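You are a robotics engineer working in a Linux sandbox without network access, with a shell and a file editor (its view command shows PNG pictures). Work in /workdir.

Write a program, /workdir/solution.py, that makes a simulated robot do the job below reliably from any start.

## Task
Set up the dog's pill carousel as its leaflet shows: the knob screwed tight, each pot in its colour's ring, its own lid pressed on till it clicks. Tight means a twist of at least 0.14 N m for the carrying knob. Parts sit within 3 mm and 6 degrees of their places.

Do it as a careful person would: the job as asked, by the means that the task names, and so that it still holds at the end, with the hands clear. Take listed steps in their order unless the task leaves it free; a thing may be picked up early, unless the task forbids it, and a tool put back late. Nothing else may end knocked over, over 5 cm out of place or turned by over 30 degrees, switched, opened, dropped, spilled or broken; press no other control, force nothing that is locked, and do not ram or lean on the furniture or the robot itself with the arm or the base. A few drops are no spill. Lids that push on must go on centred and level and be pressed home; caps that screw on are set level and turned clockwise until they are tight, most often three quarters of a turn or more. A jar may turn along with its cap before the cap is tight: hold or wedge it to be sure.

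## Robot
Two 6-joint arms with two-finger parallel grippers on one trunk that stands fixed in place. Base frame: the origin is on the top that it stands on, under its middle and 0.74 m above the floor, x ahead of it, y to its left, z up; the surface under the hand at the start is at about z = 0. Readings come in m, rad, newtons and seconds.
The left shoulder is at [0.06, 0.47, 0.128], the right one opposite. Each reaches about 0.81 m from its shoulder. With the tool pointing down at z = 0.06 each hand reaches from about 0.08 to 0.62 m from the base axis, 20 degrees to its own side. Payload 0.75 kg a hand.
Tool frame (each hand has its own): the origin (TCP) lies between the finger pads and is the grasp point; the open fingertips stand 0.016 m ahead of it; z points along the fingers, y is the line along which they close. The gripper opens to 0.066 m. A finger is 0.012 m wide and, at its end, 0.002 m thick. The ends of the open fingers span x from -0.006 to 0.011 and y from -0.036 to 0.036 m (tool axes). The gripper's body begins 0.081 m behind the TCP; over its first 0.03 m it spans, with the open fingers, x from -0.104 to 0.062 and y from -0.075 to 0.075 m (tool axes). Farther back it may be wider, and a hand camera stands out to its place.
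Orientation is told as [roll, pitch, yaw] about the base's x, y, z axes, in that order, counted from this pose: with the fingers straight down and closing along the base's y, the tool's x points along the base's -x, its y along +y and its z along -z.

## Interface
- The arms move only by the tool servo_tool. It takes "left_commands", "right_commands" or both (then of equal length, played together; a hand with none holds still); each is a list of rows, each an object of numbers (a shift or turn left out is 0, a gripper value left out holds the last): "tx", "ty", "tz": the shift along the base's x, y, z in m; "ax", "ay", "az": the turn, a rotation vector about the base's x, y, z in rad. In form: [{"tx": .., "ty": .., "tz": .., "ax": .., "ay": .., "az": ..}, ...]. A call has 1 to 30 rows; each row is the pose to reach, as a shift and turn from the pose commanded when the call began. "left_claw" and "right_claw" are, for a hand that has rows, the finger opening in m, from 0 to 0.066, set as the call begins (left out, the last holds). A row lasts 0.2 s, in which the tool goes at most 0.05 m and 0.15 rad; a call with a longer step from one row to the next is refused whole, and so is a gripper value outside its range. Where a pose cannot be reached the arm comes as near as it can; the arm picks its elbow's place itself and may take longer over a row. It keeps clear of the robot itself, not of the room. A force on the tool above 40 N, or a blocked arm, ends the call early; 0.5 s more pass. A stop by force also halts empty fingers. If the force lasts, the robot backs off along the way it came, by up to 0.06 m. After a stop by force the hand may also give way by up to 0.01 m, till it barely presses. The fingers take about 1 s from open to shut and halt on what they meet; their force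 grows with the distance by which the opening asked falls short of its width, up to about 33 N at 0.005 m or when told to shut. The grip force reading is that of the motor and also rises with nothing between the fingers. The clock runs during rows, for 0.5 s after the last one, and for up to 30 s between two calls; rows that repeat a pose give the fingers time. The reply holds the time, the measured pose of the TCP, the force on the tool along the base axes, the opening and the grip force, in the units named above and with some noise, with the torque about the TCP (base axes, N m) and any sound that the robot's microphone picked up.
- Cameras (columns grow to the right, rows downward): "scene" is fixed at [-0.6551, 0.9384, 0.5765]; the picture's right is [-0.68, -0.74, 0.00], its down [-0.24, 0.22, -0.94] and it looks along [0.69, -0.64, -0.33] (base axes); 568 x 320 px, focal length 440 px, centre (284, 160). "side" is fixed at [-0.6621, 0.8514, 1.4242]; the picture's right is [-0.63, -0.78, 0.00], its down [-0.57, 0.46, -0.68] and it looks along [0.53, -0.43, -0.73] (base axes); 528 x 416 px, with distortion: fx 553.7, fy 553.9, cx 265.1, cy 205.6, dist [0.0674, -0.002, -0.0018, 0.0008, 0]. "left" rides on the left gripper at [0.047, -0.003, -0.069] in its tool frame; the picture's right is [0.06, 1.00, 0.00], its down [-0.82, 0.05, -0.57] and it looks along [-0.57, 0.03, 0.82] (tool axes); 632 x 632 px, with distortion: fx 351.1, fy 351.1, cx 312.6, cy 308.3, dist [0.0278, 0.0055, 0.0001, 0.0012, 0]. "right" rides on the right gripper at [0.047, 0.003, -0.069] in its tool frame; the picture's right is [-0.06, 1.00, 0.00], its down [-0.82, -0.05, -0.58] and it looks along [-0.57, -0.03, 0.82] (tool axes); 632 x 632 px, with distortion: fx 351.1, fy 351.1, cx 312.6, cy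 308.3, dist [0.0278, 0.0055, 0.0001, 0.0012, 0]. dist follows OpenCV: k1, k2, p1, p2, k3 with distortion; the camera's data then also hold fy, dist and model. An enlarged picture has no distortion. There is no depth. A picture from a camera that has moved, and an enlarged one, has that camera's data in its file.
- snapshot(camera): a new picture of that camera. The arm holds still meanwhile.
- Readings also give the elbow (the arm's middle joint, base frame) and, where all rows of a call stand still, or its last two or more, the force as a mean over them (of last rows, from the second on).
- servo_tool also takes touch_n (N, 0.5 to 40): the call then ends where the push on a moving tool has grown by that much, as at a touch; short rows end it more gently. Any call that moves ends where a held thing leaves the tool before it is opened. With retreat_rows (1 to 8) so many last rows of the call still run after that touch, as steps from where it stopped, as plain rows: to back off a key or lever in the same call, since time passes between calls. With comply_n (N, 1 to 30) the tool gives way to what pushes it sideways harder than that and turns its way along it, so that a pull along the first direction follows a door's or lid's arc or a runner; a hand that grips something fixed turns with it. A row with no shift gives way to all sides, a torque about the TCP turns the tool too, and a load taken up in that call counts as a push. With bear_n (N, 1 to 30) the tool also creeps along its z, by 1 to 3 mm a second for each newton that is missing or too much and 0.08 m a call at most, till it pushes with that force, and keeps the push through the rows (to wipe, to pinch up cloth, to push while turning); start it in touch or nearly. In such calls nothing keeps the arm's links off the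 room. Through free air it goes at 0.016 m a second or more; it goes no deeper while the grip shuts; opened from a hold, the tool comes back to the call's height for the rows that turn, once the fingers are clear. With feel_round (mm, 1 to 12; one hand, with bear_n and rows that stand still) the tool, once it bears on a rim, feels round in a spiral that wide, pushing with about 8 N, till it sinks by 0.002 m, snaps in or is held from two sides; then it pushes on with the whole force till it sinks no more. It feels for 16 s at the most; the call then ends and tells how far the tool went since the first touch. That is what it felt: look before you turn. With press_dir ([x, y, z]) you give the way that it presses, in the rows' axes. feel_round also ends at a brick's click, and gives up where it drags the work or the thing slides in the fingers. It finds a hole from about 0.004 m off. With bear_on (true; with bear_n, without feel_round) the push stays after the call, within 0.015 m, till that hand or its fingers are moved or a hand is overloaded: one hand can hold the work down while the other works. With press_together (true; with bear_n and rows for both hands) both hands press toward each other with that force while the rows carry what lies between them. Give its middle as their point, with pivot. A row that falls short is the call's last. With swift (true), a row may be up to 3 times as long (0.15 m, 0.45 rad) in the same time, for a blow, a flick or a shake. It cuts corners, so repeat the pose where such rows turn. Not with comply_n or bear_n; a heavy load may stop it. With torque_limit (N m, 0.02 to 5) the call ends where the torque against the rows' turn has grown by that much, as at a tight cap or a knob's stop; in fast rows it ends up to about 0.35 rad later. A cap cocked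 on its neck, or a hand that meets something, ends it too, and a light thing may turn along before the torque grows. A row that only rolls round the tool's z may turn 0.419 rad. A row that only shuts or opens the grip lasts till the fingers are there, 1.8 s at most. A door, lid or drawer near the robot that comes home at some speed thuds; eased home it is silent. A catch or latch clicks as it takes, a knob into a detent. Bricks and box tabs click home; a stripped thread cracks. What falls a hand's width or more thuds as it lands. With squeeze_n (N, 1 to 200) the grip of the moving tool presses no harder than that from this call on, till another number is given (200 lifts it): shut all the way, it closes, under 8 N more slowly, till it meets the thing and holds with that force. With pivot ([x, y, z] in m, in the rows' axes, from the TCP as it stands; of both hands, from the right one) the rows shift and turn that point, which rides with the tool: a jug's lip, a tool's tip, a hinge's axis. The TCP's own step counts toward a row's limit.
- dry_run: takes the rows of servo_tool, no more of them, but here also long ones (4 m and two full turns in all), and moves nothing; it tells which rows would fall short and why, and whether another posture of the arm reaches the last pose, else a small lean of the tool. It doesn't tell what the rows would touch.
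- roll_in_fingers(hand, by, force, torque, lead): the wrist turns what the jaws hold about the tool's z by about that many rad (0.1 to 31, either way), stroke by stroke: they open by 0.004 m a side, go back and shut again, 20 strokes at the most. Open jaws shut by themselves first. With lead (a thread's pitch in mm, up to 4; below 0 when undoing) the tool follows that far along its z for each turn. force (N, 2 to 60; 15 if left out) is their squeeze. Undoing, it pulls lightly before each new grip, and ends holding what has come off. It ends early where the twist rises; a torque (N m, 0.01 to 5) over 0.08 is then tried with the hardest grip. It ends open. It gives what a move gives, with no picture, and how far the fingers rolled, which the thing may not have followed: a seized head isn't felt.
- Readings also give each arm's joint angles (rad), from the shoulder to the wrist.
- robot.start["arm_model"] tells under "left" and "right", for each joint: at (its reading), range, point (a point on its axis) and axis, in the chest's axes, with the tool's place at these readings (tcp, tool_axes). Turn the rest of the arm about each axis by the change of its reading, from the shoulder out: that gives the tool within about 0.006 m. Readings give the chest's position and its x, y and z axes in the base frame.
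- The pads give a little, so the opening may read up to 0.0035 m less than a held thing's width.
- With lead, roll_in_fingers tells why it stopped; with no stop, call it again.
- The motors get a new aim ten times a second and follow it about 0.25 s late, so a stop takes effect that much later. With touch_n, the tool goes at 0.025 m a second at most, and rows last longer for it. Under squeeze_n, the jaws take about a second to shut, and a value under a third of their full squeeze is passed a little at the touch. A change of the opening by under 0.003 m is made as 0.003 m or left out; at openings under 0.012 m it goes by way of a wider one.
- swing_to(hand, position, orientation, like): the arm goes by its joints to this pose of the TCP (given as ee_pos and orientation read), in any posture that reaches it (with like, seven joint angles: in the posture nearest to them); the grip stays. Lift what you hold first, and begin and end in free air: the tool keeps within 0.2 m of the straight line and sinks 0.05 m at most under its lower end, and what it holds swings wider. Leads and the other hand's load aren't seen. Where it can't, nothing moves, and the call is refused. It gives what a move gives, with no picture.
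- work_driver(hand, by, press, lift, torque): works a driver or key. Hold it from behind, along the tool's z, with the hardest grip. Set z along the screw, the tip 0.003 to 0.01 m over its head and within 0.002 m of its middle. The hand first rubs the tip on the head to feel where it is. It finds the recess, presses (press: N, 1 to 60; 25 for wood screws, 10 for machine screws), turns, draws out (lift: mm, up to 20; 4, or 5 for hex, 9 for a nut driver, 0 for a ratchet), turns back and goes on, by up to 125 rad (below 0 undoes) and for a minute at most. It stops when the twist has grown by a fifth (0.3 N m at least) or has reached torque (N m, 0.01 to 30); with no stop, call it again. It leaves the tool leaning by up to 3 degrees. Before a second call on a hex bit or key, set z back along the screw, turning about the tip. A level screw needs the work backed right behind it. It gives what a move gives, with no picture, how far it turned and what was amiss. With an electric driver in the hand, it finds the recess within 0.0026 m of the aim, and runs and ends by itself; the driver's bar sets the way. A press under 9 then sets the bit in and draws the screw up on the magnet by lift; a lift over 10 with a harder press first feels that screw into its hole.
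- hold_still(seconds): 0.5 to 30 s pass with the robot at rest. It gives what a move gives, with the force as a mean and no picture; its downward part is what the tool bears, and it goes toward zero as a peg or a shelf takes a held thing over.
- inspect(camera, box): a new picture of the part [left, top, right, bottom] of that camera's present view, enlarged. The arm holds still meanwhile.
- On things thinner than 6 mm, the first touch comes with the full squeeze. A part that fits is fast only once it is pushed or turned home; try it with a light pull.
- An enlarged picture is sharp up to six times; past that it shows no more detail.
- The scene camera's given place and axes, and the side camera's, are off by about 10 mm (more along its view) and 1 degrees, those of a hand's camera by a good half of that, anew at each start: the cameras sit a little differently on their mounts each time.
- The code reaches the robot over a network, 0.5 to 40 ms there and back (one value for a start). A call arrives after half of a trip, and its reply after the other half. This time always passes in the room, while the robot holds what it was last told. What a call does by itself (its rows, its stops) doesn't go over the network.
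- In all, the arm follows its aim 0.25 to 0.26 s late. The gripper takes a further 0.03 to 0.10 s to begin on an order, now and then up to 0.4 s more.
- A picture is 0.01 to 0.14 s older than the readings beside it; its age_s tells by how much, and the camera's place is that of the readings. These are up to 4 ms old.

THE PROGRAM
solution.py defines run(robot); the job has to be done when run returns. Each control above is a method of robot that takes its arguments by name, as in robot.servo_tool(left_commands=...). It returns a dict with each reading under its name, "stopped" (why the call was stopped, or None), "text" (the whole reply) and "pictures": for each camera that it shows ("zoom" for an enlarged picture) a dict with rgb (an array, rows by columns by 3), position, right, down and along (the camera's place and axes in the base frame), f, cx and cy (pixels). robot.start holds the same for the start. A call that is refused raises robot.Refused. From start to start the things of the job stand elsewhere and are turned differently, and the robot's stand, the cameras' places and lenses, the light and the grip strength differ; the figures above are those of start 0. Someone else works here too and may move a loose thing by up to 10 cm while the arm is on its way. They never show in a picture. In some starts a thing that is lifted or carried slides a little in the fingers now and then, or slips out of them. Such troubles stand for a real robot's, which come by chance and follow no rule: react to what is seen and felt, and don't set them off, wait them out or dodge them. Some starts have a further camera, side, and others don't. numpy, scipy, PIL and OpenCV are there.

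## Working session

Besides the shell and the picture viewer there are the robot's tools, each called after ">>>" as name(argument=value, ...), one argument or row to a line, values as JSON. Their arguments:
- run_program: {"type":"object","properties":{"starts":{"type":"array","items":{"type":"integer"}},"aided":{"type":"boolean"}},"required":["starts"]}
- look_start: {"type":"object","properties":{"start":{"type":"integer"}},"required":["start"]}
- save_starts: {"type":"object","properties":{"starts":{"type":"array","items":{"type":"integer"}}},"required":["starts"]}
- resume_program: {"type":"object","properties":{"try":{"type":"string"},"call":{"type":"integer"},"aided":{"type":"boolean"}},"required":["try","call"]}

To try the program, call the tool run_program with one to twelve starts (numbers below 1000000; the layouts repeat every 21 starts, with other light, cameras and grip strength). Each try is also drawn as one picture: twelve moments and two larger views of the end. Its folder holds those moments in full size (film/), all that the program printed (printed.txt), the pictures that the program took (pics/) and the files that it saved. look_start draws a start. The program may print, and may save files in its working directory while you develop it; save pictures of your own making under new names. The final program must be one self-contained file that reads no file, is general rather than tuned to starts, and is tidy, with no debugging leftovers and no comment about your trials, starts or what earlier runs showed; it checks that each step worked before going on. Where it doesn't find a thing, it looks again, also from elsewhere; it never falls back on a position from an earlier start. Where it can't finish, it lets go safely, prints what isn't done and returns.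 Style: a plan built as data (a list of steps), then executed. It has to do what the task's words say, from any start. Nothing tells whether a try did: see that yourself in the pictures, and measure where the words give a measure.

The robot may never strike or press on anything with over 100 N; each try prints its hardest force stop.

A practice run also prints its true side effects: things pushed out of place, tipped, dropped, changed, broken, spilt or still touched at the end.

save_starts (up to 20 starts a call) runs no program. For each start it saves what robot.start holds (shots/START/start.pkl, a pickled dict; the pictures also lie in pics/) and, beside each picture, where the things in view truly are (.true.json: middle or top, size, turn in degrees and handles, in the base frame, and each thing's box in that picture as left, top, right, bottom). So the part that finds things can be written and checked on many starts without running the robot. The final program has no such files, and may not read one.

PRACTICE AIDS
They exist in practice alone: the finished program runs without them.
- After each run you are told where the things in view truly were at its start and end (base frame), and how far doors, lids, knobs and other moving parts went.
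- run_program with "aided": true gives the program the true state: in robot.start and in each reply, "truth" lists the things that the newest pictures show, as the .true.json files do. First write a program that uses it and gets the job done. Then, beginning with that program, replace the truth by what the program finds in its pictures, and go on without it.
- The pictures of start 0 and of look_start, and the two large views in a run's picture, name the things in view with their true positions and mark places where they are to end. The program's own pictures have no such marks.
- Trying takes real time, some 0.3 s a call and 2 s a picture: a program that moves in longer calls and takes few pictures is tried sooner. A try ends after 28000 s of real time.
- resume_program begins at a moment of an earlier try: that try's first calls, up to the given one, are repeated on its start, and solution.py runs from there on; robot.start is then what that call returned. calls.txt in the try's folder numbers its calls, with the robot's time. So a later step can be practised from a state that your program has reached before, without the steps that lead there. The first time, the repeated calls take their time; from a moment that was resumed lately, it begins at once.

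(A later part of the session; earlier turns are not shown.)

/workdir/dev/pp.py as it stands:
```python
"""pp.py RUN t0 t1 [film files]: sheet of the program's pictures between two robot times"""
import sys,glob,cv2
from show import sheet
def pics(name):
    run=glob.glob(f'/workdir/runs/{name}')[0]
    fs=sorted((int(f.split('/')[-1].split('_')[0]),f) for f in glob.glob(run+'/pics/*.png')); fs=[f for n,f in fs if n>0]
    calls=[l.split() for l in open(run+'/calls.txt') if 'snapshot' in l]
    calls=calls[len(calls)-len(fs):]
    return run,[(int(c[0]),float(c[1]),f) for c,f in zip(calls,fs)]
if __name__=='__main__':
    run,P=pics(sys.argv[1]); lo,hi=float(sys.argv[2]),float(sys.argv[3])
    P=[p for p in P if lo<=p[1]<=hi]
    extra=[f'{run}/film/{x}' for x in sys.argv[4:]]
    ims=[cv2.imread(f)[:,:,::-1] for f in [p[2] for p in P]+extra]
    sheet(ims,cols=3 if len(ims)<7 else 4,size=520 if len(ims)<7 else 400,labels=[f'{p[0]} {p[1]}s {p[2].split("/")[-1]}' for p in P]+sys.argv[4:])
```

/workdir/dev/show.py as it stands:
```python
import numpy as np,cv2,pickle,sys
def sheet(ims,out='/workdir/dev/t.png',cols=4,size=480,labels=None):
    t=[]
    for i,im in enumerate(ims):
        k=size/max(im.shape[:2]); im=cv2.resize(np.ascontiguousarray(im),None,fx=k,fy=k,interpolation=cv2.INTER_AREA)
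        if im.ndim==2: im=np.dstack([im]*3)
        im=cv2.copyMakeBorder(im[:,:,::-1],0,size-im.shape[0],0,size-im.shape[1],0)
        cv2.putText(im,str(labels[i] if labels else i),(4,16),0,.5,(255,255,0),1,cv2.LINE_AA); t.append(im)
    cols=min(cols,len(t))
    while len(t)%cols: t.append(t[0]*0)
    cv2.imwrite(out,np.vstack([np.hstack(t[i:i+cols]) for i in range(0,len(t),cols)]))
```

>>> run_program(
  starts=[166,174,175,176,177,178,179,180,181,182,183,184],
)

```text
start 166: the program ran to its end; ended at 1391 s after 751 calls; force stops 0; side effects: none; picture: runs/052_start166/film.png
truly, at the start (base frame, m): pill carousel base middle [0.174, -0.022, 0.016], turned -87.0 degrees; day pot middle [0.332, 0.1, 0.017], turned -124.0 degrees; day pot middle [-0.028, 0.322, 0.017], turned -29.0 degrees; day pot middle [0.24, 0.262, 0.017], turned -165.0 degrees; day pot middle [0.018, 0.121, 0.017], turned -46.0 degrees; day pot middle [-0.026, 0.202, 0.017], turned 6.0 degrees; day pot middle [0.12, 0.245, 0.017], turned 77.0 degrees; day pot middle [0.184, 0.19, 0.017], turned -79.0 degrees; day lid middle [0.222, -0.405, 0.006], turned -125.0 degrees; day lid middle [0.205, -0.241, 0.006], turned -8.0 degrees; day lid middle [0.188, -0.334, 0.006], turned 92.0 degrees; day lid middle [0.089, -0.237, 0.006], turned 134.0 degrees; day lid middle [0.349, -0.038, 0.006], turned -71.0 degrees; day lid middle [0.011, -0.317, 0.006], turned -121.0 degrees; day lid middle [0.305, -0.225, 0.006], turned 6.0 degrees; carrying knob middle [0.371, -0.361, 0.017], turned 52.0 degrees
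truly, at the end (base frame, m): pill carousel base middle [0.174, -0.022, 0.016], turned -87.0 degrees; day pot middle [0.234, -0.018, 0.037], turned 149.0 degrees; day pot middle [0.215, -0.068, 0.037], turned -135.0 degrees; day pot middle [0.164, -0.083, 0.037], turned -50.0 degrees; day pot middle [0.12, -0.052, 0.037], turned -72.0 degrees; day pot middle [0.118, 0.002, 0.037], turned 90.0 degrees; day pot middle [0.157, 0.037, 0.037], turned 70.0 degrees; day pot middle [0.209, 0.029, 0.037], turned -146.0 degrees; day lid middle [0.234, -0.018, 0.051], turned 156.0 degrees; day lid middle [0.215, -0.068, 0.051], turned 35.0 degrees; day lid middle [0.164, -0.083, 0.051], turned -121.0 degrees; day lid middle [0.12, -0.052, 0.051], turned 59.0 degrees; day lid middle [0.118, 0.002, 0.051], turned -159.0 degrees; day lid middle [0.157, 0.037, 0.051], turned 52.0 degrees; day lid middle [0.209, 0.029, 0.051], turned 180.0 degrees; carrying knob middle [0.174, -0.022, 0.06], turned -172.0 degrees
The pill carousel is set up.

start 174: the program ran to its end; ended at 1338 s after 770 calls; force stops 0; side effects: none; picture: runs/052_start174/film.png
truly, at the start (base frame, m): pill carousel base middle [0.323, -0.066, 0.016], turned -91.0 degrees; day pot middle [0.422, 0.224, 0.017], turned -135.0 degrees; day pot middle [0.404, 0.3, 0.017], turned 79.0 degrees; day pot middle [0.194, 0.296, 0.017], turned -53.0 degrees; day pot middle [0.205, 0.231, 0.017], turned 4.0 degrees; day pot middle [0.071, 0.134, 0.017], turned 62.0 degrees; day pot middle [0.377, 0.157, 0.017], turned 151.0 degrees; day pot middle [0.223, 0.176, 0.017], turned 178.0 degrees; day lid middle [0.436, -0.313, 0.006], turned 17.0 degrees; day lid middle [0.423, -0.384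, 0.006], turned -116.0 degrees; day lid middle [0.442, -0.526, 0.006], turned 169.0 degrees; day lid middle [0.494, -0.208, 0.006], turned 143.0 degrees; day lid middle [0.485, -0.072, 0.006], turned 117.0 degrees; day lid middle [0.056, -0.194, 0.006], turned 14.0 degrees; day lid middle [0.266, -0.244, 0.006], turned -22.0 degrees; carrying knob middle [0.142, -0.171, 0.017], turned -75.0 degrees
truly, at the end (base frame, m): pill carousel base middle [0.323, -0.066, 0.016], turned -91.0 degrees; day pot middle [0.384, -0.067, 0.037], turned -106.0 degrees; day pot middle [0.36, -0.114, 0.037], turned 57.0 degrees; day pot middle [0.309, -0.126, 0.037], turned -64.0 degrees; day pot middle [0.268, -0.092, 0.037], turned -46.0 degrees; day pot middle [0.269, -0.039, 0.037], turned 131.0 degrees; day pot middle [0.311, -0.007, 0.037], turned 100.0 degrees; day pot middle [0.362, -0.019, 0.037], turned 138.0 degrees; day lid middle [0.384, -0.067, 0.051], turned 146.0 degrees; day lid middle [0.36, -0.114, 0.051], turned -28.0 degrees; day lid middle [0.309, -0.126, 0.051], turned -133.0 degrees; day lid middle [0.268, -0.092, 0.051], turned 81.0 degrees; day lid middle [0.269, -0.039, 0.051], turned 56.0 degrees; day lid middle [0.311, -0.007, 0.051], turned -178.0 degrees; day lid middle [0.362, -0.019, 0.051], turned 137.0 degrees; carrying knob middle [0.323, -0.066, 0.06], turned -16.0 degrees
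screw the knob tight: the knob is not where it was
seat the yellow pot: the yellow pot is not where it was
The pill carousel is set up.

start 175: the program ran to its end; ended at 1267 s after 712 calls; force stops 0; side effects: none; picture: runs/052_start175/film.png
truly, at the start (base frame, m): pill carousel base middle [0.253, -0.05, 0.016], turned -99.0 degrees; day pot middle [0.305, 0.16, 0.017], turned -10.0 degrees; day pot middle [0.427, 0.161, 0.017], turned -85.0 degrees; day pot middle [0.436, 0.002, 0.017], turned -126.0 degrees; day pot middle [0.289, 0.222, 0.017], turned -21.0 degrees; day pot middle [0.213, 0.126, 0.017], turned 130.0 degrees; day pot middle [0.189, 0.201, 0.017], turned -111.0 degrees; day pot middle [0.448, 0.074, 0.017], turned -23.0 degrees; day lid middle [0.318, -0.34, 0.006], turned -173.0 degrees; day lid middle [0.319, -0.426, 0.006], turned 44.0 degrees; day lid middle [0.091, -0.293, 0.006], turned 72.0 degrees; day lid middle [0.06, -0.165, 0.006], turned -101.0 degrees; day lid middle [0.279, -0.215, 0.006], turned 67.0 degrees; day lid middle [0.444, -0.155, 0.006], turned 113.0 degrees; day lid middle [0.233, -0.341, 0.006], turned 78.0 degrees; carrying knob middle [0.427, -0.331, 0.017], turned 151.0 degrees
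truly, at the end (base frame, m): pill carousel base middle [0.253, -0.05, 0.016], turned -100.0 degrees; day pot middle [0.312, -0.06, 0.037], turned 132.0 degrees; day pot middle [0.283, -0.104, 0.037], turned -4.0 degrees; day pot middle [0.23, -0.107, 0.037], turned -115.0 degrees; day pot middle [0.194, -0.067, 0.037], turned 29.0 degrees; day pot middle [0.203, -0.015, 0.037], turned 141.0 degrees; day pot middle [0.249, 0.011, 0.037], turned -130.0 degrees; day pot middle [0.298, -0.009, 0.037], turned 93.0 degrees; day lid middle [0.312, -0.06, 0.051], turned -53.0 degrees; day lid middle [0.283, -0.104, 0.051], turned 125.0 degrees; day lid middle [0.23, -0.107, 0.051], turned 33.0 degrees; day lid middle [0.194, -0.067, 0.051], turned 159.0 degrees; day lid middle [0.203, -0.015, 0.051], turned 7.0 degrees; day lid middle [0.249, 0.011, 0.051], turned -36.0 degrees; day lid middle [0.298, -0.009, 0.051], turned -125.0 degrees; carrying knob middle [0.253, -0.05, 0.06], turned 41.0 degrees
seat the pink pot: the pink pot is not where it was
The pill carousel is set up.

start 176: the program ran to its end; ended at 1275 s after 733 calls; force stops 0; side effects: none; picture: runs/052_start176/film.png
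truly, at the start (base frame, m): pill carousel base middle [0.225, -0.07, 0.016], turned -90.0 degrees; day pot middle [0.246, 0.268, 0.017], turned 138.0 degrees; day pot middle [0.146, 0.201, 0.017], turned 9.0 degrees; day pot middle [0.37, 0.183, 0.017], turned 137.0 degrees; day pot middle [0.1, 0.096, 0.017], turned -103.0 degrees; day pot middle [0.199, 0.107, 0.017], turned -123.0 degrees; day pot middle [0.333, 0.092, 0.017], turned 142.0 degrees; day pot middle [0.03, 0.203, 0.017], turned 75.0 degrees; day lid middle [0.291, -0.224, 0.006], turned 136.0 degrees; day lid middle [0.399, -0.351, 0.006], turned 27.0 degrees; day lid middle [-0.023, -0.228, 0.006], turned -38.0 degrees; day lid middle [0.167, -0.271, 0.006], turned -174.0 degrees; day lid middle [0.268, -0.36, 0.006], turned 5.0 degrees; day lid middle [0.344, -0.451, 0.006], turned -96.0 degrees; day lid middle [-0.011, -0.31, 0.006], turned 134.0 degrees; carrying knob middle [0.232, -0.437, 0.017], turned 7.0 degrees
truly, at the end (base frame, m): pill carousel base middle [0.229, -0.08, 0.016], turned -97.0 degrees; day pot middle [0.29, -0.087, 0.037], turned 177.0 degrees; day pot middle [0.261, -0.132, 0.037], turned 2.0 degrees; day pot middle [0.209, -0.137, 0.037], turned 47.0 degrees; day pot middle [0.172, -0.1, 0.037], turned 170.0 degrees; day pot middle [0.177, -0.047, 0.037], turned -109.0 degrees; day pot middle [0.222, -0.019, 0.037], turned 117.0 degrees; day pot middle [0.272, -0.037, 0.037], turned 28.0 degrees; day lid middle [0.29, -0.087, 0.051], turned -150.0 degrees; day lid middle [0.261, -0.132, 0.051], turned 121.0 degrees; day lid middle [0.209, -0.137, 0.051], turned -103.0 degrees; day lid middle [0.172, -0.1, 0.051], turned 121.0 degrees; day lid middle [0.177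, -0.047, 0.051], turned -31.0 degrees; day lid middle [0.222, -0.019, 0.051], turned -153.0 degrees; day lid middle [0.272, -0.037, 0.051], turned 178.0 degrees; carrying knob middle [0.229, -0.08, 0.06], turned -175.0 degrees
The pill carousel is set up.

start 177: the program ran to its end; ended at 1436 s after 826 calls; force stops 0; side effects: none; picture: runs/052_start177/film.png
truly, at the start (base frame, m): pill carousel base middle [0.363, 0.016, 0.016], turned -5.0 degrees; day pot middle [0.118, 0.216, 0.017], turned -159.0 degrees; day pot middle [0.227, -0.164, 0.017], turned -158.0 degrees; day pot middle [0.116, 0.29, 0.017], turned 122.0 degrees; day pot middle [0.489, 0.203, 0.017], turned -126.0 degrees; day pot middle [0.26, 0.188, 0.017], turned 81.0 degrees; day pot middle [0.329, 0.173, 0.017], turned -111.0 degrees; day pot middle [0.249, 0.421, 0.017], turned -166.0 degrees; day lid middle [0.4, -0.2, 0.006], turned 180.0 degrees; day lid middle [0.385, -0.358, 0.006], turned -106.0 degrees; day lid middle [0.298, -0.151, 0.006], turned -20.0 degrees; day lid middle [0.172, -0.265, 0.006], turned -60.0 degrees; day lid middle [0.24, -0.228, 0.006], turned -6.0 degrees; day lid middle [0.152, -0.072, 0.006], turned -51.0 degrees; day lid middle [0.321, -0.243, 0.006], turned 86.0 degrees; carrying knob middle [0.452, -0.295, 0.017], turned -80.0 degrees
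truly, at the end (base frame, m): pill carousel base middle [0.362, 0.017, 0.016], turned -5.0 degrees; day pot middle [0.367, 0.078, 0.037], turned 179.0 degrees; day pot middle [0.413, 0.051, 0.037], turned 160.0 degrees; day pot middle [0.42, -0.001, 0.037], turned -12.0 degrees; day pot middle [0.384, -0.04, 0.037], turned -1.0 degrees; day pot middle [0.332, -0.036, 0.037], turned -132.0 degrees; day pot middle [0.302, 0.008, 0.037], turned -56.0 degrees; day pot middle [0.318, 0.059, 0.037], turned 110.0 degrees; day lid middle [0.367, 0.078, 0.051], turned -174.0 degrees; day lid middle [0.413, 0.051, 0.051], turned -130.0 degrees; day lid middle [0.42, -0.001, 0.051], turned -134.0 degrees; day lid middle [0.384, -0.04, 0.051], turned -34.0 degrees; day lid middle [0.332, -0.036, 0.051], turned 31.0 degrees; day lid middle [0.302, 0.008, 0.051], turned -94.0 degrees; day lid middle [0.318, 0.059, 0.051], turned 143.0 degrees; carrying knob middle [0.362, 0.017, 0.06], turned -13.0 degrees
The pill carousel is set up.

start 178: the program ran to its end; ended at 1476 s after 841 calls; force stops 0; side effects: none; picture: runs/052_start178/film.png
truly, at the start (base frame, m): pill carousel base middle [0.221, -0.055, 0.016], turned -104.0 degrees; day pot middle [0.09, 0.261, 0.017], turned 124.0 degrees; day pot middle [0.41, -0.025, 0.017], turned 94.0 degrees; day pot middle [0.437, 0.22, 0.017], turned -78.0 degrees; day pot middle [0.018, 0.126, 0.017], turned -9.0 degrees; day pot middle [0.407, -0.112, 0.017], turned 178.0 degrees; day pot middle [0.182, 0.17, 0.017], turned 103.0 degrees; day pot middle [0.253, 0.251, 0.017], turned -176.0 degrees; day lid middle [0.028, -0.318, 0.006], turned -161.0 degrees; day lid middle [0.312, -0.495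, 0.006], turned 180.0 degrees; day lid middle [0.242, -0.273, 0.006], turned 93.0 degrees; day lid middle [0.02, -0.16, 0.006], turned 96.0 degrees; day lid middle [0.363, -0.256, 0.006], turned 145.0 degrees; day lid middle [0.14, -0.252, 0.006], turned -54.0 degrees; day lid middle [0.17, -0.349, 0.006], turned -167.0 degrees; carrying knob middle [0.443, -0.348, 0.017], turned -137.0 degrees
truly, at the end (base frame, m): pill carousel base middle [0.221, -0.057, 0.016], turned -105.0 degrees; day pot middle [0.28, -0.072, 0.037], turned -171.0 degrees; day pot middle [0.245, -0.113, 0.037], turned 23.0 degrees; day pot middle [0.193, -0.11, 0.037], turned 165.0 degrees; day pot middle [0.161, -0.068, 0.037], turned 40.0 degrees; day pot middle [0.175, -0.017, 0.037], turned 11.0 degrees; day pot middle [0.223, 0.004, 0.037], turned 87.0 degrees; day pot middle [0.27, -0.02, 0.037], turned 73.0 degrees; day lid middle [0.28, -0.072, 0.051], turned -129.0 degrees; day lid middle [0.245, -0.113, 0.051], turned -84.0 degrees; day lid middle [0.193, -0.11, 0.051], turned 77.0 degrees; day lid middle [0.161, -0.068, 0.051], turned 10.0 degrees; day lid middle [0.175, -0.017, 0.051], turned 80.0 degrees; day lid middle [0.223, 0.004, 0.051], turned 171.0 degrees; day lid middle [0.27, -0.02, 0.051], turned -3.0 degrees; carrying knob middle [0.221, -0.057, 0.06], turned 170.0 degrees
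survey the table: the right arm has no clear way
screw the knob tight: the knob is not where it was
The pill carousel is set up.

start 179: the program ran to its end; ended at 1366 s after 760 calls; force stops 0; side effects: none; picture: runs/052_start179/film.png
truly, at the start (base frame, m): pill carousel base middle [0.221, -0.077, 0.016], turned 50.0 degrees; day pot middle [0.119, 0.178, 0.017], turned -135.0 degrees; day pot middle [0.499, -0.016, 0.017], turned -128.0 degrees; day pot middle [0.208, 0.263, 0.017], turned 25.0 degrees; day pot middle [0.536, 0.156, 0.017], turned 84.0 degrees; day pot middle [0.283, 0.215, 0.017], turned 132.0 degrees; day pot middle [0.365, 0.193, 0.017], turned 57.0 degrees; day pot middle [0.429, 0.126, 0.017], turned -111.0 degrees; day lid middle [0.406, -0.384, 0.006], turned -134.0 degrees; day lid middle [0.484, -0.157, 0.006], turned -36.0 degrees; day lid middle [0.341, -0.482, 0.006], turned -83.0 degrees; day lid middle [0.366, -0.295, 0.006], turned 179.0 degrees; day lid middle [0.05, -0.299, 0.006], turned -103.0 degrees; day lid middle [0.43, -0.293, 0.006], turned 1.0 degrees; day lid middle [0.183, -0.283, 0.006], turned -41.0 degrees; carrying knob middle [0.452, -0.535, 0.017], turned -50.0 degrees
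truly, at the end (base frame, m): pill carousel base middle [0.22, -0.077, 0.016], turned 49.0 degrees; day pot middle [0.174, -0.038, 0.037], turned -116.0 degrees; day pot middle [0.222, -0.016, 0.037], turned 101.0 degrees; day pot middle [0.269, -0.041, 0.037], turned -77.0 degrees; day pot middle [0.279, -0.094, 0.037], turned -9.0 degrees; day pot middle [0.245, -0.134, 0.037], turned 110.0 degrees; day pot middle [0.191, -0.131, 0.037], turned 19.0 degrees; day pot middle [0.16, -0.089, 0.037], turned -76.0 degrees; day lid middle [0.174, -0.038, 0.051], turned 155.0 degrees; day lid middle [0.222, -0.016, 0.051], turned 123.0 degrees; day lid middle [0.269, -0.041, 0.051], turned 106.0 degrees; day lid middle [0.279, -0.094, 0.051], turned -72.0 degrees; day lid middle [0.245, -0.134, 0.051], turned -94.0 degrees; day lid middle [0.191, -0.131, 0.051], turned 59.0 degrees; day lid middle [0.16, -0.089, 0.051], turned -113.0 degrees; carrying knob middle [0.22, -0.077, 0.06], turned -50.0 degrees
seat the purple pot: the purple pot has moved
The pill carousel is set up.

start 180: the program ran to its end; ended at 1385 s after 791 calls; force stops 0; side effects: none; picture: runs/052_start180/film.png
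truly, at the start (base frame, m): pill carousel base middle [0.283, -0.072, 0.016], turned -92.0 degrees; day pot middle [0.418, 0.314, 0.017], turned 180.0 degrees; day pot middle [0.221, 0.118, 0.017], turned 96.0 degrees; day pot middle [0.409, 0.088, 0.017], turned -167.0 degrees; day pot middle [0.453, 0.203, 0.017], turned 45.0 degrees; day pot middle [0.306, 0.081, 0.017], turned -173.0 degrees; day pot middle [0.265, 0.309, 0.017], turned -107.0 degrees; day pot middle [0.445, -0.091, 0.017], turned -139.0 degrees; day lid middle [0.406, -0.242, 0.006], turned -49.0 degrees; day lid middle [0.542, -0.308, 0.006], turned 50.0 degrees; day lid middle [0.486, -0.221, 0.006], turned 5.0 degrees; day lid middle [0.311, -0.328, 0.006], turned -112.0 degrees; day lid middle [0.491, 0.114, 0.006], turned -75.0 degrees; day lid middle [0.422, -0.392, 0.006], turned -27.0 degrees; day lid middle [0.38, -0.465, 0.006], turned 136.0 degrees; carrying knob middle [0.271, -0.43, 0.017], turned -43.0 degrees
truly, at the end (base frame, m): pill carousel base middle [0.283, -0.073, 0.016], turned -93.0 degrees; day pot middle [0.344, -0.077, 0.037], turned -163.0 degrees; day pot middle [0.318, -0.123, 0.037], turned 103.0 degrees; day pot middle [0.266, -0.132, 0.037], turned 148.0 degrees; day pot middle [0.226, -0.097, 0.037], turned -36.0 degrees; day pot middle [0.229, -0.043, 0.037], turned -139.0 degrees; day pot middle [0.272, -0.012, 0.037], turned -161.0 degrees; day pot middle [0.323, -0.028, 0.037], turned 39.0 degrees; day lid middle [0.344, -0.077, 0.051], turned 78.0 degrees; day lid middle [0.318, -0.123, 0.051], turned 138.0 degrees; day lid middle [0.266, -0.132, 0.051], turned 3.0 degrees; day lid middle [0.226, -0.097, 0.051], turned -144.0 degrees; day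 lid middle [0.229, -0.043, 0.051], turned 33.0 degrees; day lid middle [0.272, -0.012, 0.051], turned -139.0 degrees; day lid middle [0.323, -0.028, 0.051], turned -17.0 degrees; carrying knob middle [0.283, -0.073, 0.06], turned -68.0 degrees
The pill carousel is set up.

start 181: the program ran to its end; ended at 1302 s after 762 calls; force stops 0; side effects: none; picture: runs/052_start181/film.png
truly, at the start (base frame, m): pill carousel base middle [0.2, -0.12, 0.016], turned -91.0 degrees; day pot middle [0.352, 0.049, 0.017], turned -21.0 degrees; day pot middle [0.326, 0.134, 0.017], turned 154.0 degrees; day pot middle [0.154, 0.112, 0.017], turned -23.0 degrees; day pot middle [0.24, 0.171, 0.017], turned 50.0 degrees; day pot middle [0.21, 0.045, 0.017], turned 82.0 degrees; day pot middle [0.019, 0.153, 0.017], turned -47.0 degrees; day pot middle [0.384, -0.107, 0.017], turned -155.0 degrees; day lid middle [0.385, -0.281, 0.006], turned 114.0 degrees; day lid middle [0.129, -0.584, 0.006], turned -61.0 degrees; day lid middle [0.244, -0.343, 0.006], turned -171.0 degrees; day lid middle [0.305, -0.487, 0.006], turned 66.0 degrees; day lid middle [0.401, -0.405, 0.006], turned 179.0 degrees; day lid middle [0.309, -0.401, 0.006], turned 82.0 degrees; day lid middle [0.163, -0.358, 0.006], turned -88.0 degrees; carrying knob middle [0.214, -0.444, 0.017], turned -114.0 degrees
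truly, at the end (base frame, m): pill carousel base middle [0.2, -0.12, 0.016], turned -91.0 degrees; day pot middle [0.262, -0.121, 0.037], turned 59.0 degrees; day pot middle [0.238, -0.169, 0.037], turned -165.0 degrees; day pot middle [0.186, -0.18, 0.037], turned -33.0 degrees; day pot middle [0.145, -0.146, 0.037], turned 37.0 degrees; day pot middle [0.145, -0.094, 0.037], turned -8.0 degrees; day pot middle [0.187, -0.061, 0.037], turned -67.0 degrees; day pot middle [0.239, -0.073, 0.037], turned -28.0 degrees; day lid middle [0.262, -0.121, 0.051], turned 124.0 degrees; day lid middle [0.238, -0.169, 0.051], turned 94.0 degrees; day lid middle [0.186, -0.18, 0.051], turned -152.0 degrees; day lid middle [0.145, -0.146, 0.051], turned 66.0 degrees; day lid middle [0.145, -0.094, 0.051], turned 169.0 degrees; day lid middle [0.187, -0.061, 0.051], turned -28.0 degrees; day lid middle [0.239, -0.073, 0.051], turned 71.0 degrees; carrying knob middle [0.2, -0.12, 0.06], turned 79.0 degrees
The pill carousel is set up.

start 182: the program ran to its end; ended at 1452 s after 824 calls; force stops 0; side effects: none; picture: runs/052_start182/film.png
truly, at the start (base frame, m): pill carousel base middle [0.182, -0.095, 0.016], turned -98.0 degrees; day pot middle [0.186, 0.173, 0.017], turned -72.0 degrees; day pot middle [-0.103, 0.175, 0.017], turned 172.0 degrees; day pot middle [0.108, 0.194, 0.017], turned -157.0 degrees; day pot middle [0.444, 0.191, 0.017], turned -70.0 degrees; day pot middle [-0.094, 0.078, 0.017], turned 14.0 degrees; day pot middle [0.363, 0.216, 0.017], turned -89.0 degrees; day pot middle [0.1, 0.072, 0.017], turned -90.0 degrees; day lid middle [0.352, -0.115, 0.006], turned -138.0 degrees; day lid middle [0.21, -0.279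, 0.006], turned -91.0 degrees; day lid middle [0.038, -0.317, 0.006], turned -73.0 degrees; day lid middle [0.003, -0.169, 0.006], turned -110.0 degrees; day lid middle [0.317, -0.4, 0.006], turned -43.0 degrees; day lid middle [0.186, 0.076, 0.006], turned 130.0 degrees; day lid middle [0.229, -0.441, 0.006], turned -162.0 degrees; carrying knob middle [0.33, -0.316, 0.017], turned -148.0 degrees
truly, at the end (base frame, m): pill carousel base middle [0.183, -0.097, 0.016], turned -99.0 degrees; day pot middle [0.244, -0.107, 0.037], turned 30.0 degrees; day pot middle [0.214, -0.15, 0.037], turned -88.0 degrees; day pot middle [0.161, -0.154, 0.037], turned -101.0 degrees; day pot middle [0.124, -0.115, 0.037], turned 113.0 degrees; day pot middle [0.133, -0.062, 0.037], turned -125.0 degrees; day pot middle [0.179, -0.036, 0.037], turned -159.0 degrees; day pot middle [0.228, -0.056, 0.037], turned -158.0 degrees; day lid middle [0.244, -0.107, 0.051], turned -76.0 degrees; day lid middle [0.214, -0.15, 0.051], turned -49.0 degrees; day lid middle [0.161, -0.154, 0.051], turned -151.0 degrees; day lid middle [0.124, -0.115, 0.051], turned 172.0 degrees; day lid middle [0.133, -0.062, 0.051], turned -72.0 degrees; day lid middle [0.179, -0.036, 0.051], turned 140.0 degrees; day lid middle [0.228, -0.056, 0.051], turned 170.0 degrees; carrying knob middle [0.183, -0.097, 0.06], turned -76.0 degrees
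seat the yellow pot: the yellow pot is not where it was
The pill carousel is set up.

start 183: the program ran to its end; ended at 1360 s after 752 calls; force stops 0; side effects: none; picture: runs/052_start183/film.png
truly, at the start (base frame, m): pill carousel base middle [0.341, -0.046, 0.016], turned -90.0 degrees; day pot middle [0.353, 0.119, 0.017], turned -139.0 degrees; day pot middle [0.53, 0.186, 0.017], turned -72.0 degrees; day pot middle [0.249, 0.191, 0.017], turned 157.0 degrees; day pot middle [0.506, 0.077, 0.017], turned -163.0 degrees; day pot middle [0.162, -0.138, 0.017], turned -100.0 degrees; day pot middle [0.442, 0.189, 0.017], turned 19.0 degrees; day pot middle [0.317, 0.234, 0.017], turned -110.0 degrees; day lid middle [0.346, -0.335, 0.006], turned -14.0 degrees; day lid middle [0.326, -0.265, 0.006], turned -80.0 degrees; day lid middle [0.212, -0.433, 0.006], turned -79.0 degrees; day lid middle [0.169, -0.234, 0.006], turned -125.0 degrees; day lid middle [0.515, -0.285, 0.006], turned 80.0 degrees; day lid middle [0.112, -0.309, 0.006], turned 31.0 degrees; day lid middle [0.473, -0.48, 0.006], turned 135.0 degrees; carrying knob middle [0.415, -0.213, 0.017], turned 148.0 degrees
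truly, at the end (base frame, m): pill carousel base middle [0.339, -0.044, 0.016], turned -89.0 degrees; day pot middle [0.4, -0.043, 0.037], turned -89.0 degrees; day pot middle [0.377, -0.091, 0.037], turned -121.0 degrees; day pot middle [0.326, -0.104, 0.037], turned 117.0 degrees; day pot middle [0.284, -0.071, 0.037], turned -133.0 degrees; day pot middle [0.284, -0.018, 0.037], turned 171.0 degrees; day pot middle [0.325, 0.016, 0.037], turned -31.0 degrees; day pot middle [0.377, 0.004, 0.037], turned 146.0 degrees; day lid middle [0.4, -0.043, 0.051], turned 77.0 degrees; day lid middle [0.377, -0.091, 0.051], turned -24.0 degrees; day lid middle [0.326, -0.104, 0.051], turned -49.0 degrees; day lid middle [0.284, -0.071, 0.051], turned 167.0 degrees; day lid middle [0.284, -0.018, 0.051], turned 101.0 degrees; day lid middle [0.325, 0.016, 0.051], turned -137.0 degrees; day lid middle [0.377, 0.004, 0.051], turned -15.0 degrees; carrying knob middle [0.339, -0.044, 0.06], turned -41.0 degrees
The pill carousel is set up.

start 184: the program ran to its end; ended at 1290 s after 751 calls; force stops 0; side effects: none; picture: runs/052_start184/film.png
truly, at the start (base frame, m): pill carousel base middle [0.378, -0.073, 0.016], turned 102.0 degrees; day pot middle [0.482, 0.184, 0.017], turned 14.0 degrees; day pot middle [0.236, 0.181, 0.017], turned 73.0 degrees; day pot middle [0.302, 0.113, 0.017], turned -39.0 degrees; day pot middle [0.148, 0.1, 0.017], turned 122.0 degrees; day pot middle [0.382, 0.284, 0.017], turned 25.0 degrees; day pot middle [0.246, 0.308, 0.017], turned 152.0 degrees; day pot middle [0.385, 0.162, 0.017], turned 40.0 degrees; day lid middle [0.475, -0.347, 0.006], turned 73.0 degrees; day lid middle [0.338, -0.304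, 0.006], turned -17.0 degrees; day lid middle [0.125, -0.106, 0.006], turned 41.0 degrees; day lid middle [0.493, -0.416, 0.006], turned -162.0 degrees; day lid middle [0.125, -0.192, 0.006], turned -65.0 degrees; day lid middle [0.12, -0.297, 0.006], turned 134.0 degrees; day lid middle [0.366, -0.519, 0.006], turned -119.0 degrees; carrying knob middle [0.198, -0.398, 0.016], turned 94.0 degrees
truly, at the end (base frame, m): pill carousel base middle [0.377, -0.074, 0.016], turned 102.0 degrees; day pot middle [0.317, -0.086, 0.037], turned -74.0 degrees; day pot middle [0.33, -0.035, 0.037], turned 85.0 degrees; day pot middle [0.378, -0.013, 0.037], turned -45.0 degrees; day pot middle [0.426, -0.037, 0.037], turned 56.0 degrees; day pot middle [0.436, -0.089, 0.037], turned 38.0 degrees; day pot middle [0.403, -0.129, 0.037], turned 143.0 degrees; day pot middle [0.349, -0.128, 0.037], turned -27.0 degrees; day lid middle [0.317, -0.086, 0.051], turned 4.0 degrees; day lid middle [0.33, -0.035, 0.051], turned -106.0 degrees; day lid middle [0.378, -0.013, 0.051], turned -148.0 degrees; day lid middle [0.426, -0.037, 0.051], turned 19.0 degrees; day lid middle [0.436, -0.089, 0.051], turned 46.0 degrees; day lid middle [0.403, -0.129, 0.051], turned 15.0 degrees; day lid middle [0.349, -0.128, 0.051], turned -67.0 degrees; carrying knob middle [0.377, -0.074, 0.06], turned 156.0 degrees
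The pill carousel is set up.
```

```bash
cd /workdir/dev; cmp ../solution.py solution_052_final.py && echo same; cat > t.py <<'E'
import pp,cv2
from show import sheet
ims=[];labels=[]
for n in (174,175,178,179,182):
    run,P=pp.pics(f'052_start{n}'); C=[l.split() for l in open(run+'/calls.txt') if l[0].isdigit()]
    ev=[int(a[0]) for a,b in zip(C,C[1:]) if a[-1]==b[-1]=='swing_to' or (a[-1]=='swing_to' and any(c[-1]=='swing_to' for c in C[int(a[0]):int(a[0])+3]))]
    ev=[e for e in ev if e>5 and e-1 not in ev and e-2 not in ev]; print(n,ev)
    for e in ev:
        i=max(k for k,p in enumerate(P) if p[0]<e)
        for k in (i-1,i,i+2,i+3):
            ims.append(cv2.imread(P[k][2])[:,:,::-1]); labels.append(f'{n} #{P[k][0]} {P[k][1]}s'+(' EVENT' if k==i else ''))
sheet(ims,cols=4,size=330,labels=labels)
E
python t.py; head -12 ../runs/052_start174/calls.txt; grep -c . ../runs/052_start174/calls.txt
```

```text
same
174 [103, 418]
175 [232]
178 [99, 158]
179 [216]
182 [411]
1 0.8 s swing_to
2 1.5 s swing_to
3 4.1 s servo_tool
4 4.1 s snapshot
5 8.9 s servo_tool
6 8.9 s snapshot
7 11.4 s servo_tool
8 11.4 s snapshot
9 13.6 s servo_tool
10 13.7 s snapshot
11 20.5 s servo_tool
12 22.3 s servo_tool
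770
```

View /workdir/dev/t.png

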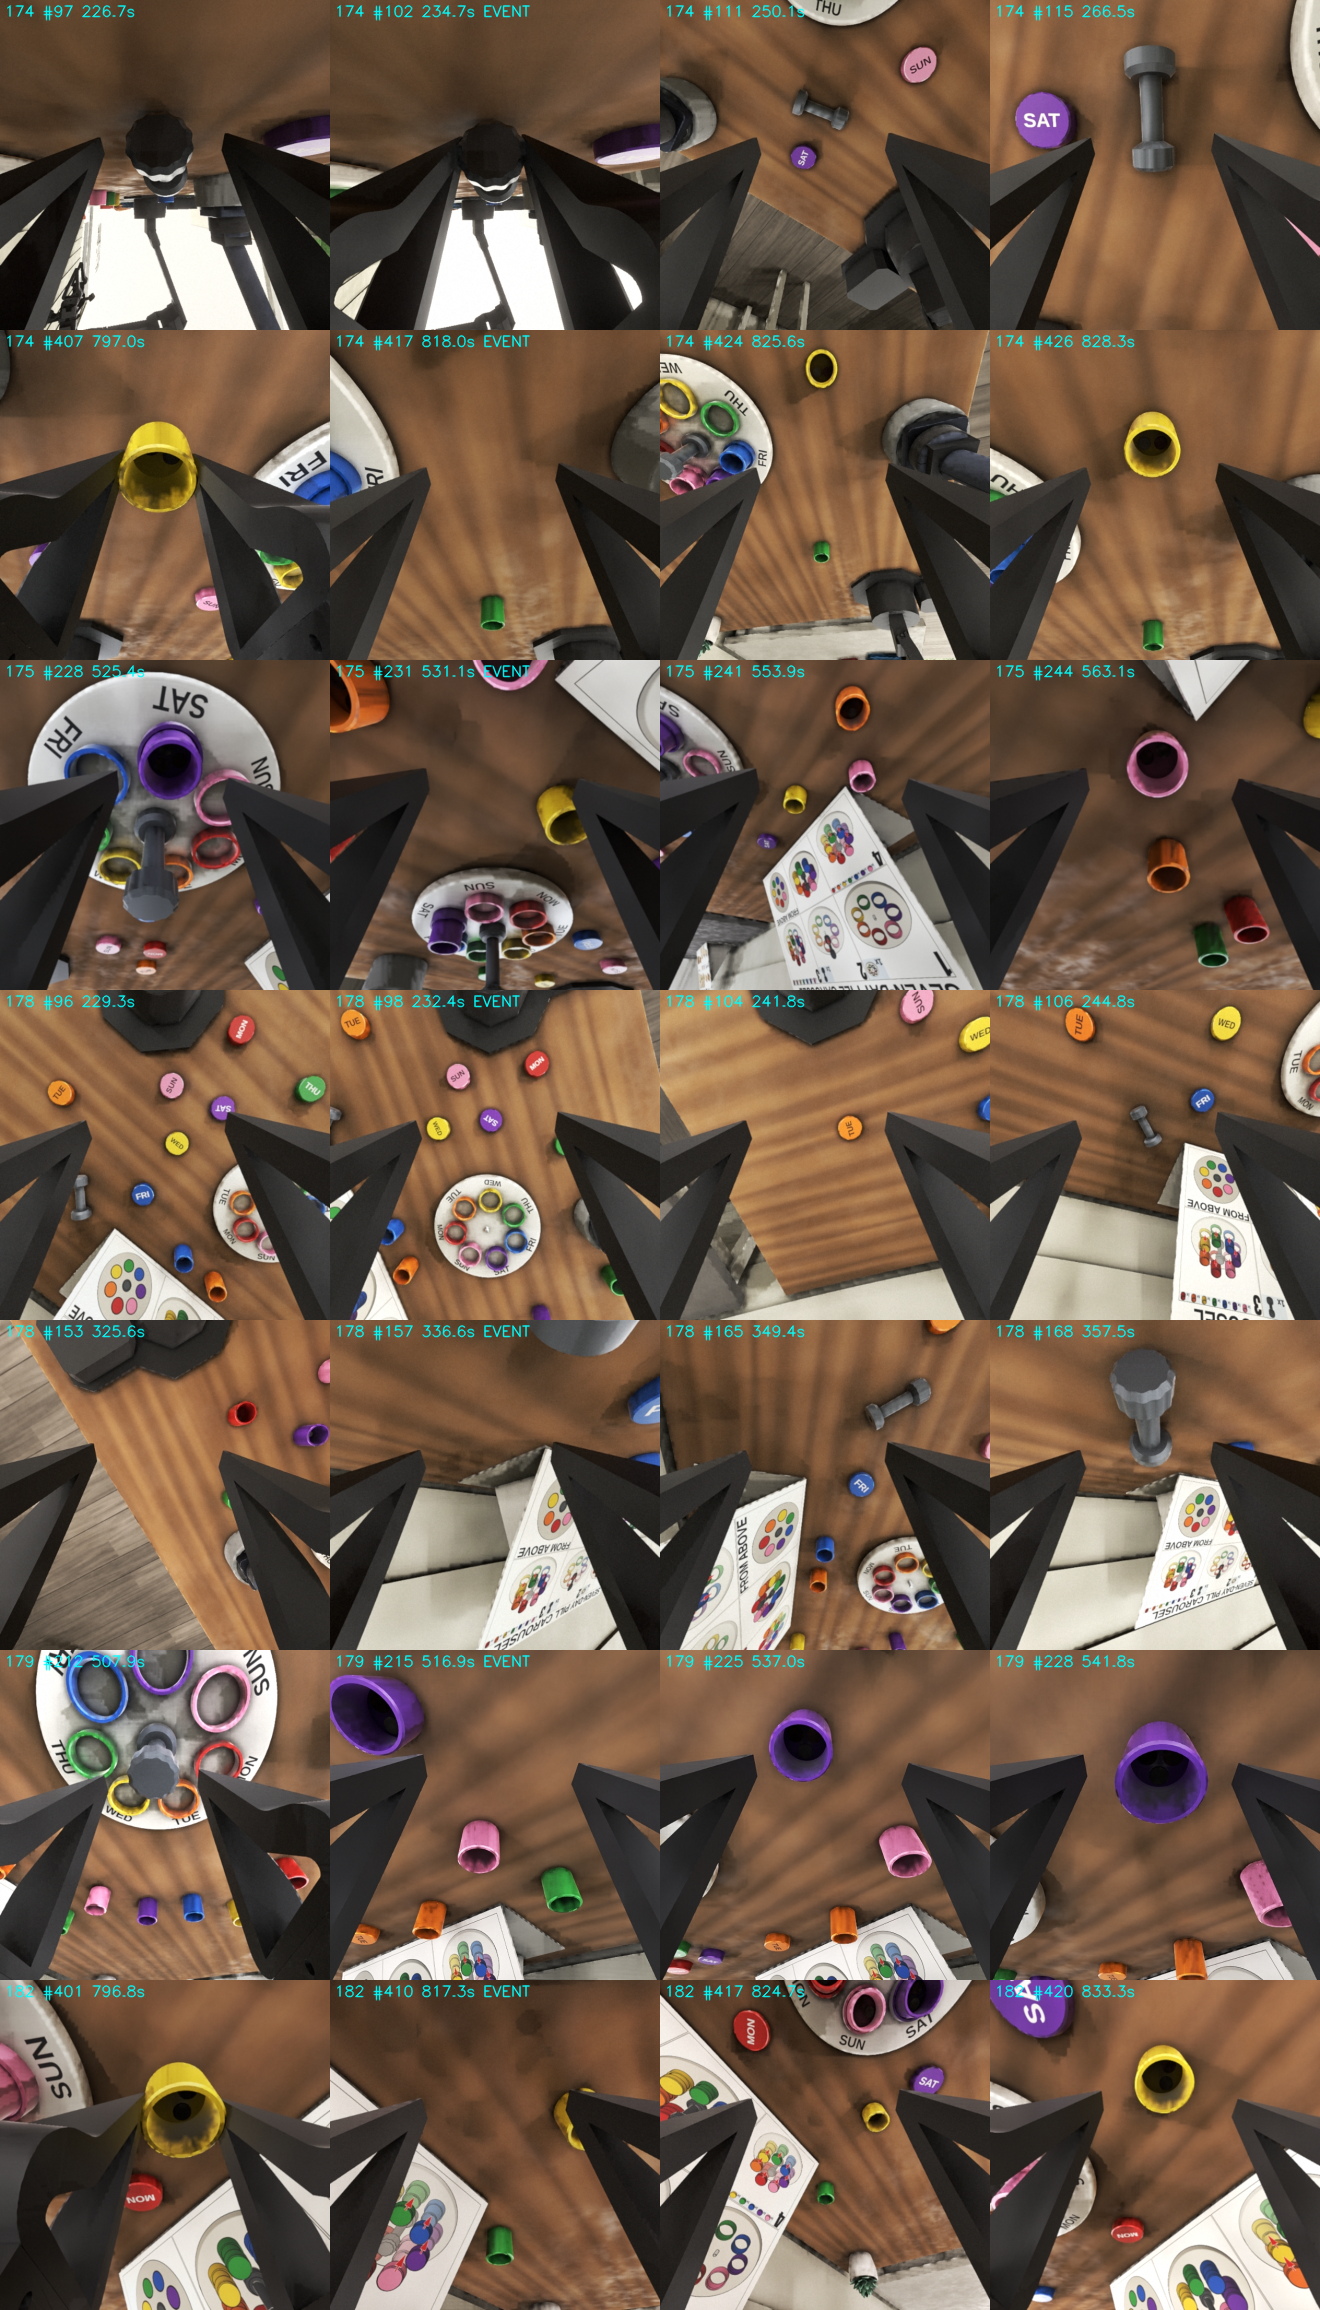

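```bash
cd /workdir && cmp solution.py dev/solution_052_final.py && echo same && python -m py_compile solution.py && echo compiles && wc -l solution.py && grep -nE "open\(|pickle|imwrite|imread|truth|np\.save|np\.load|\.save\(" solution.py; echo "---"; grep -niE "start [0-9]|trial|earlier run|debug|TODO" solution.py; echo "---"; sed -n 1,30p solution.py
```

```text
same
compiles
1932 solution.py
---
---
"""Set up a seven-day pill carousel: screw the knob on, seat the pots, press the lids on.

The arms are soft and their readings are off by several degrees, so each arm first calibrates
itself by looking at the carousel's base. Every later grasp and insertion is then steered by
fitting the outlines of the parts, which are all solids of revolution, to the hand camera's picture.
Units are metres, radians and newtons; poses are 4 x 4 matrices.
"""
from collections import namedtuple
from contextlib import suppress
from copy import copy, deepcopy
from dataclasses import dataclass, field
from itertools import chain, groupby

import cv2
import numpy as np
from scipy.optimize import least_squares
from scipy.spatial.transform import Rotation


class Trouble(Exception):
    """A step did not go as planned."""


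def cheapest(options):
    return min(options, key=lambda option: option.cost)


# ------------------------------------------------------------------------------ geometry

UP = np.array([0.0, 0.0, 1.0])
```

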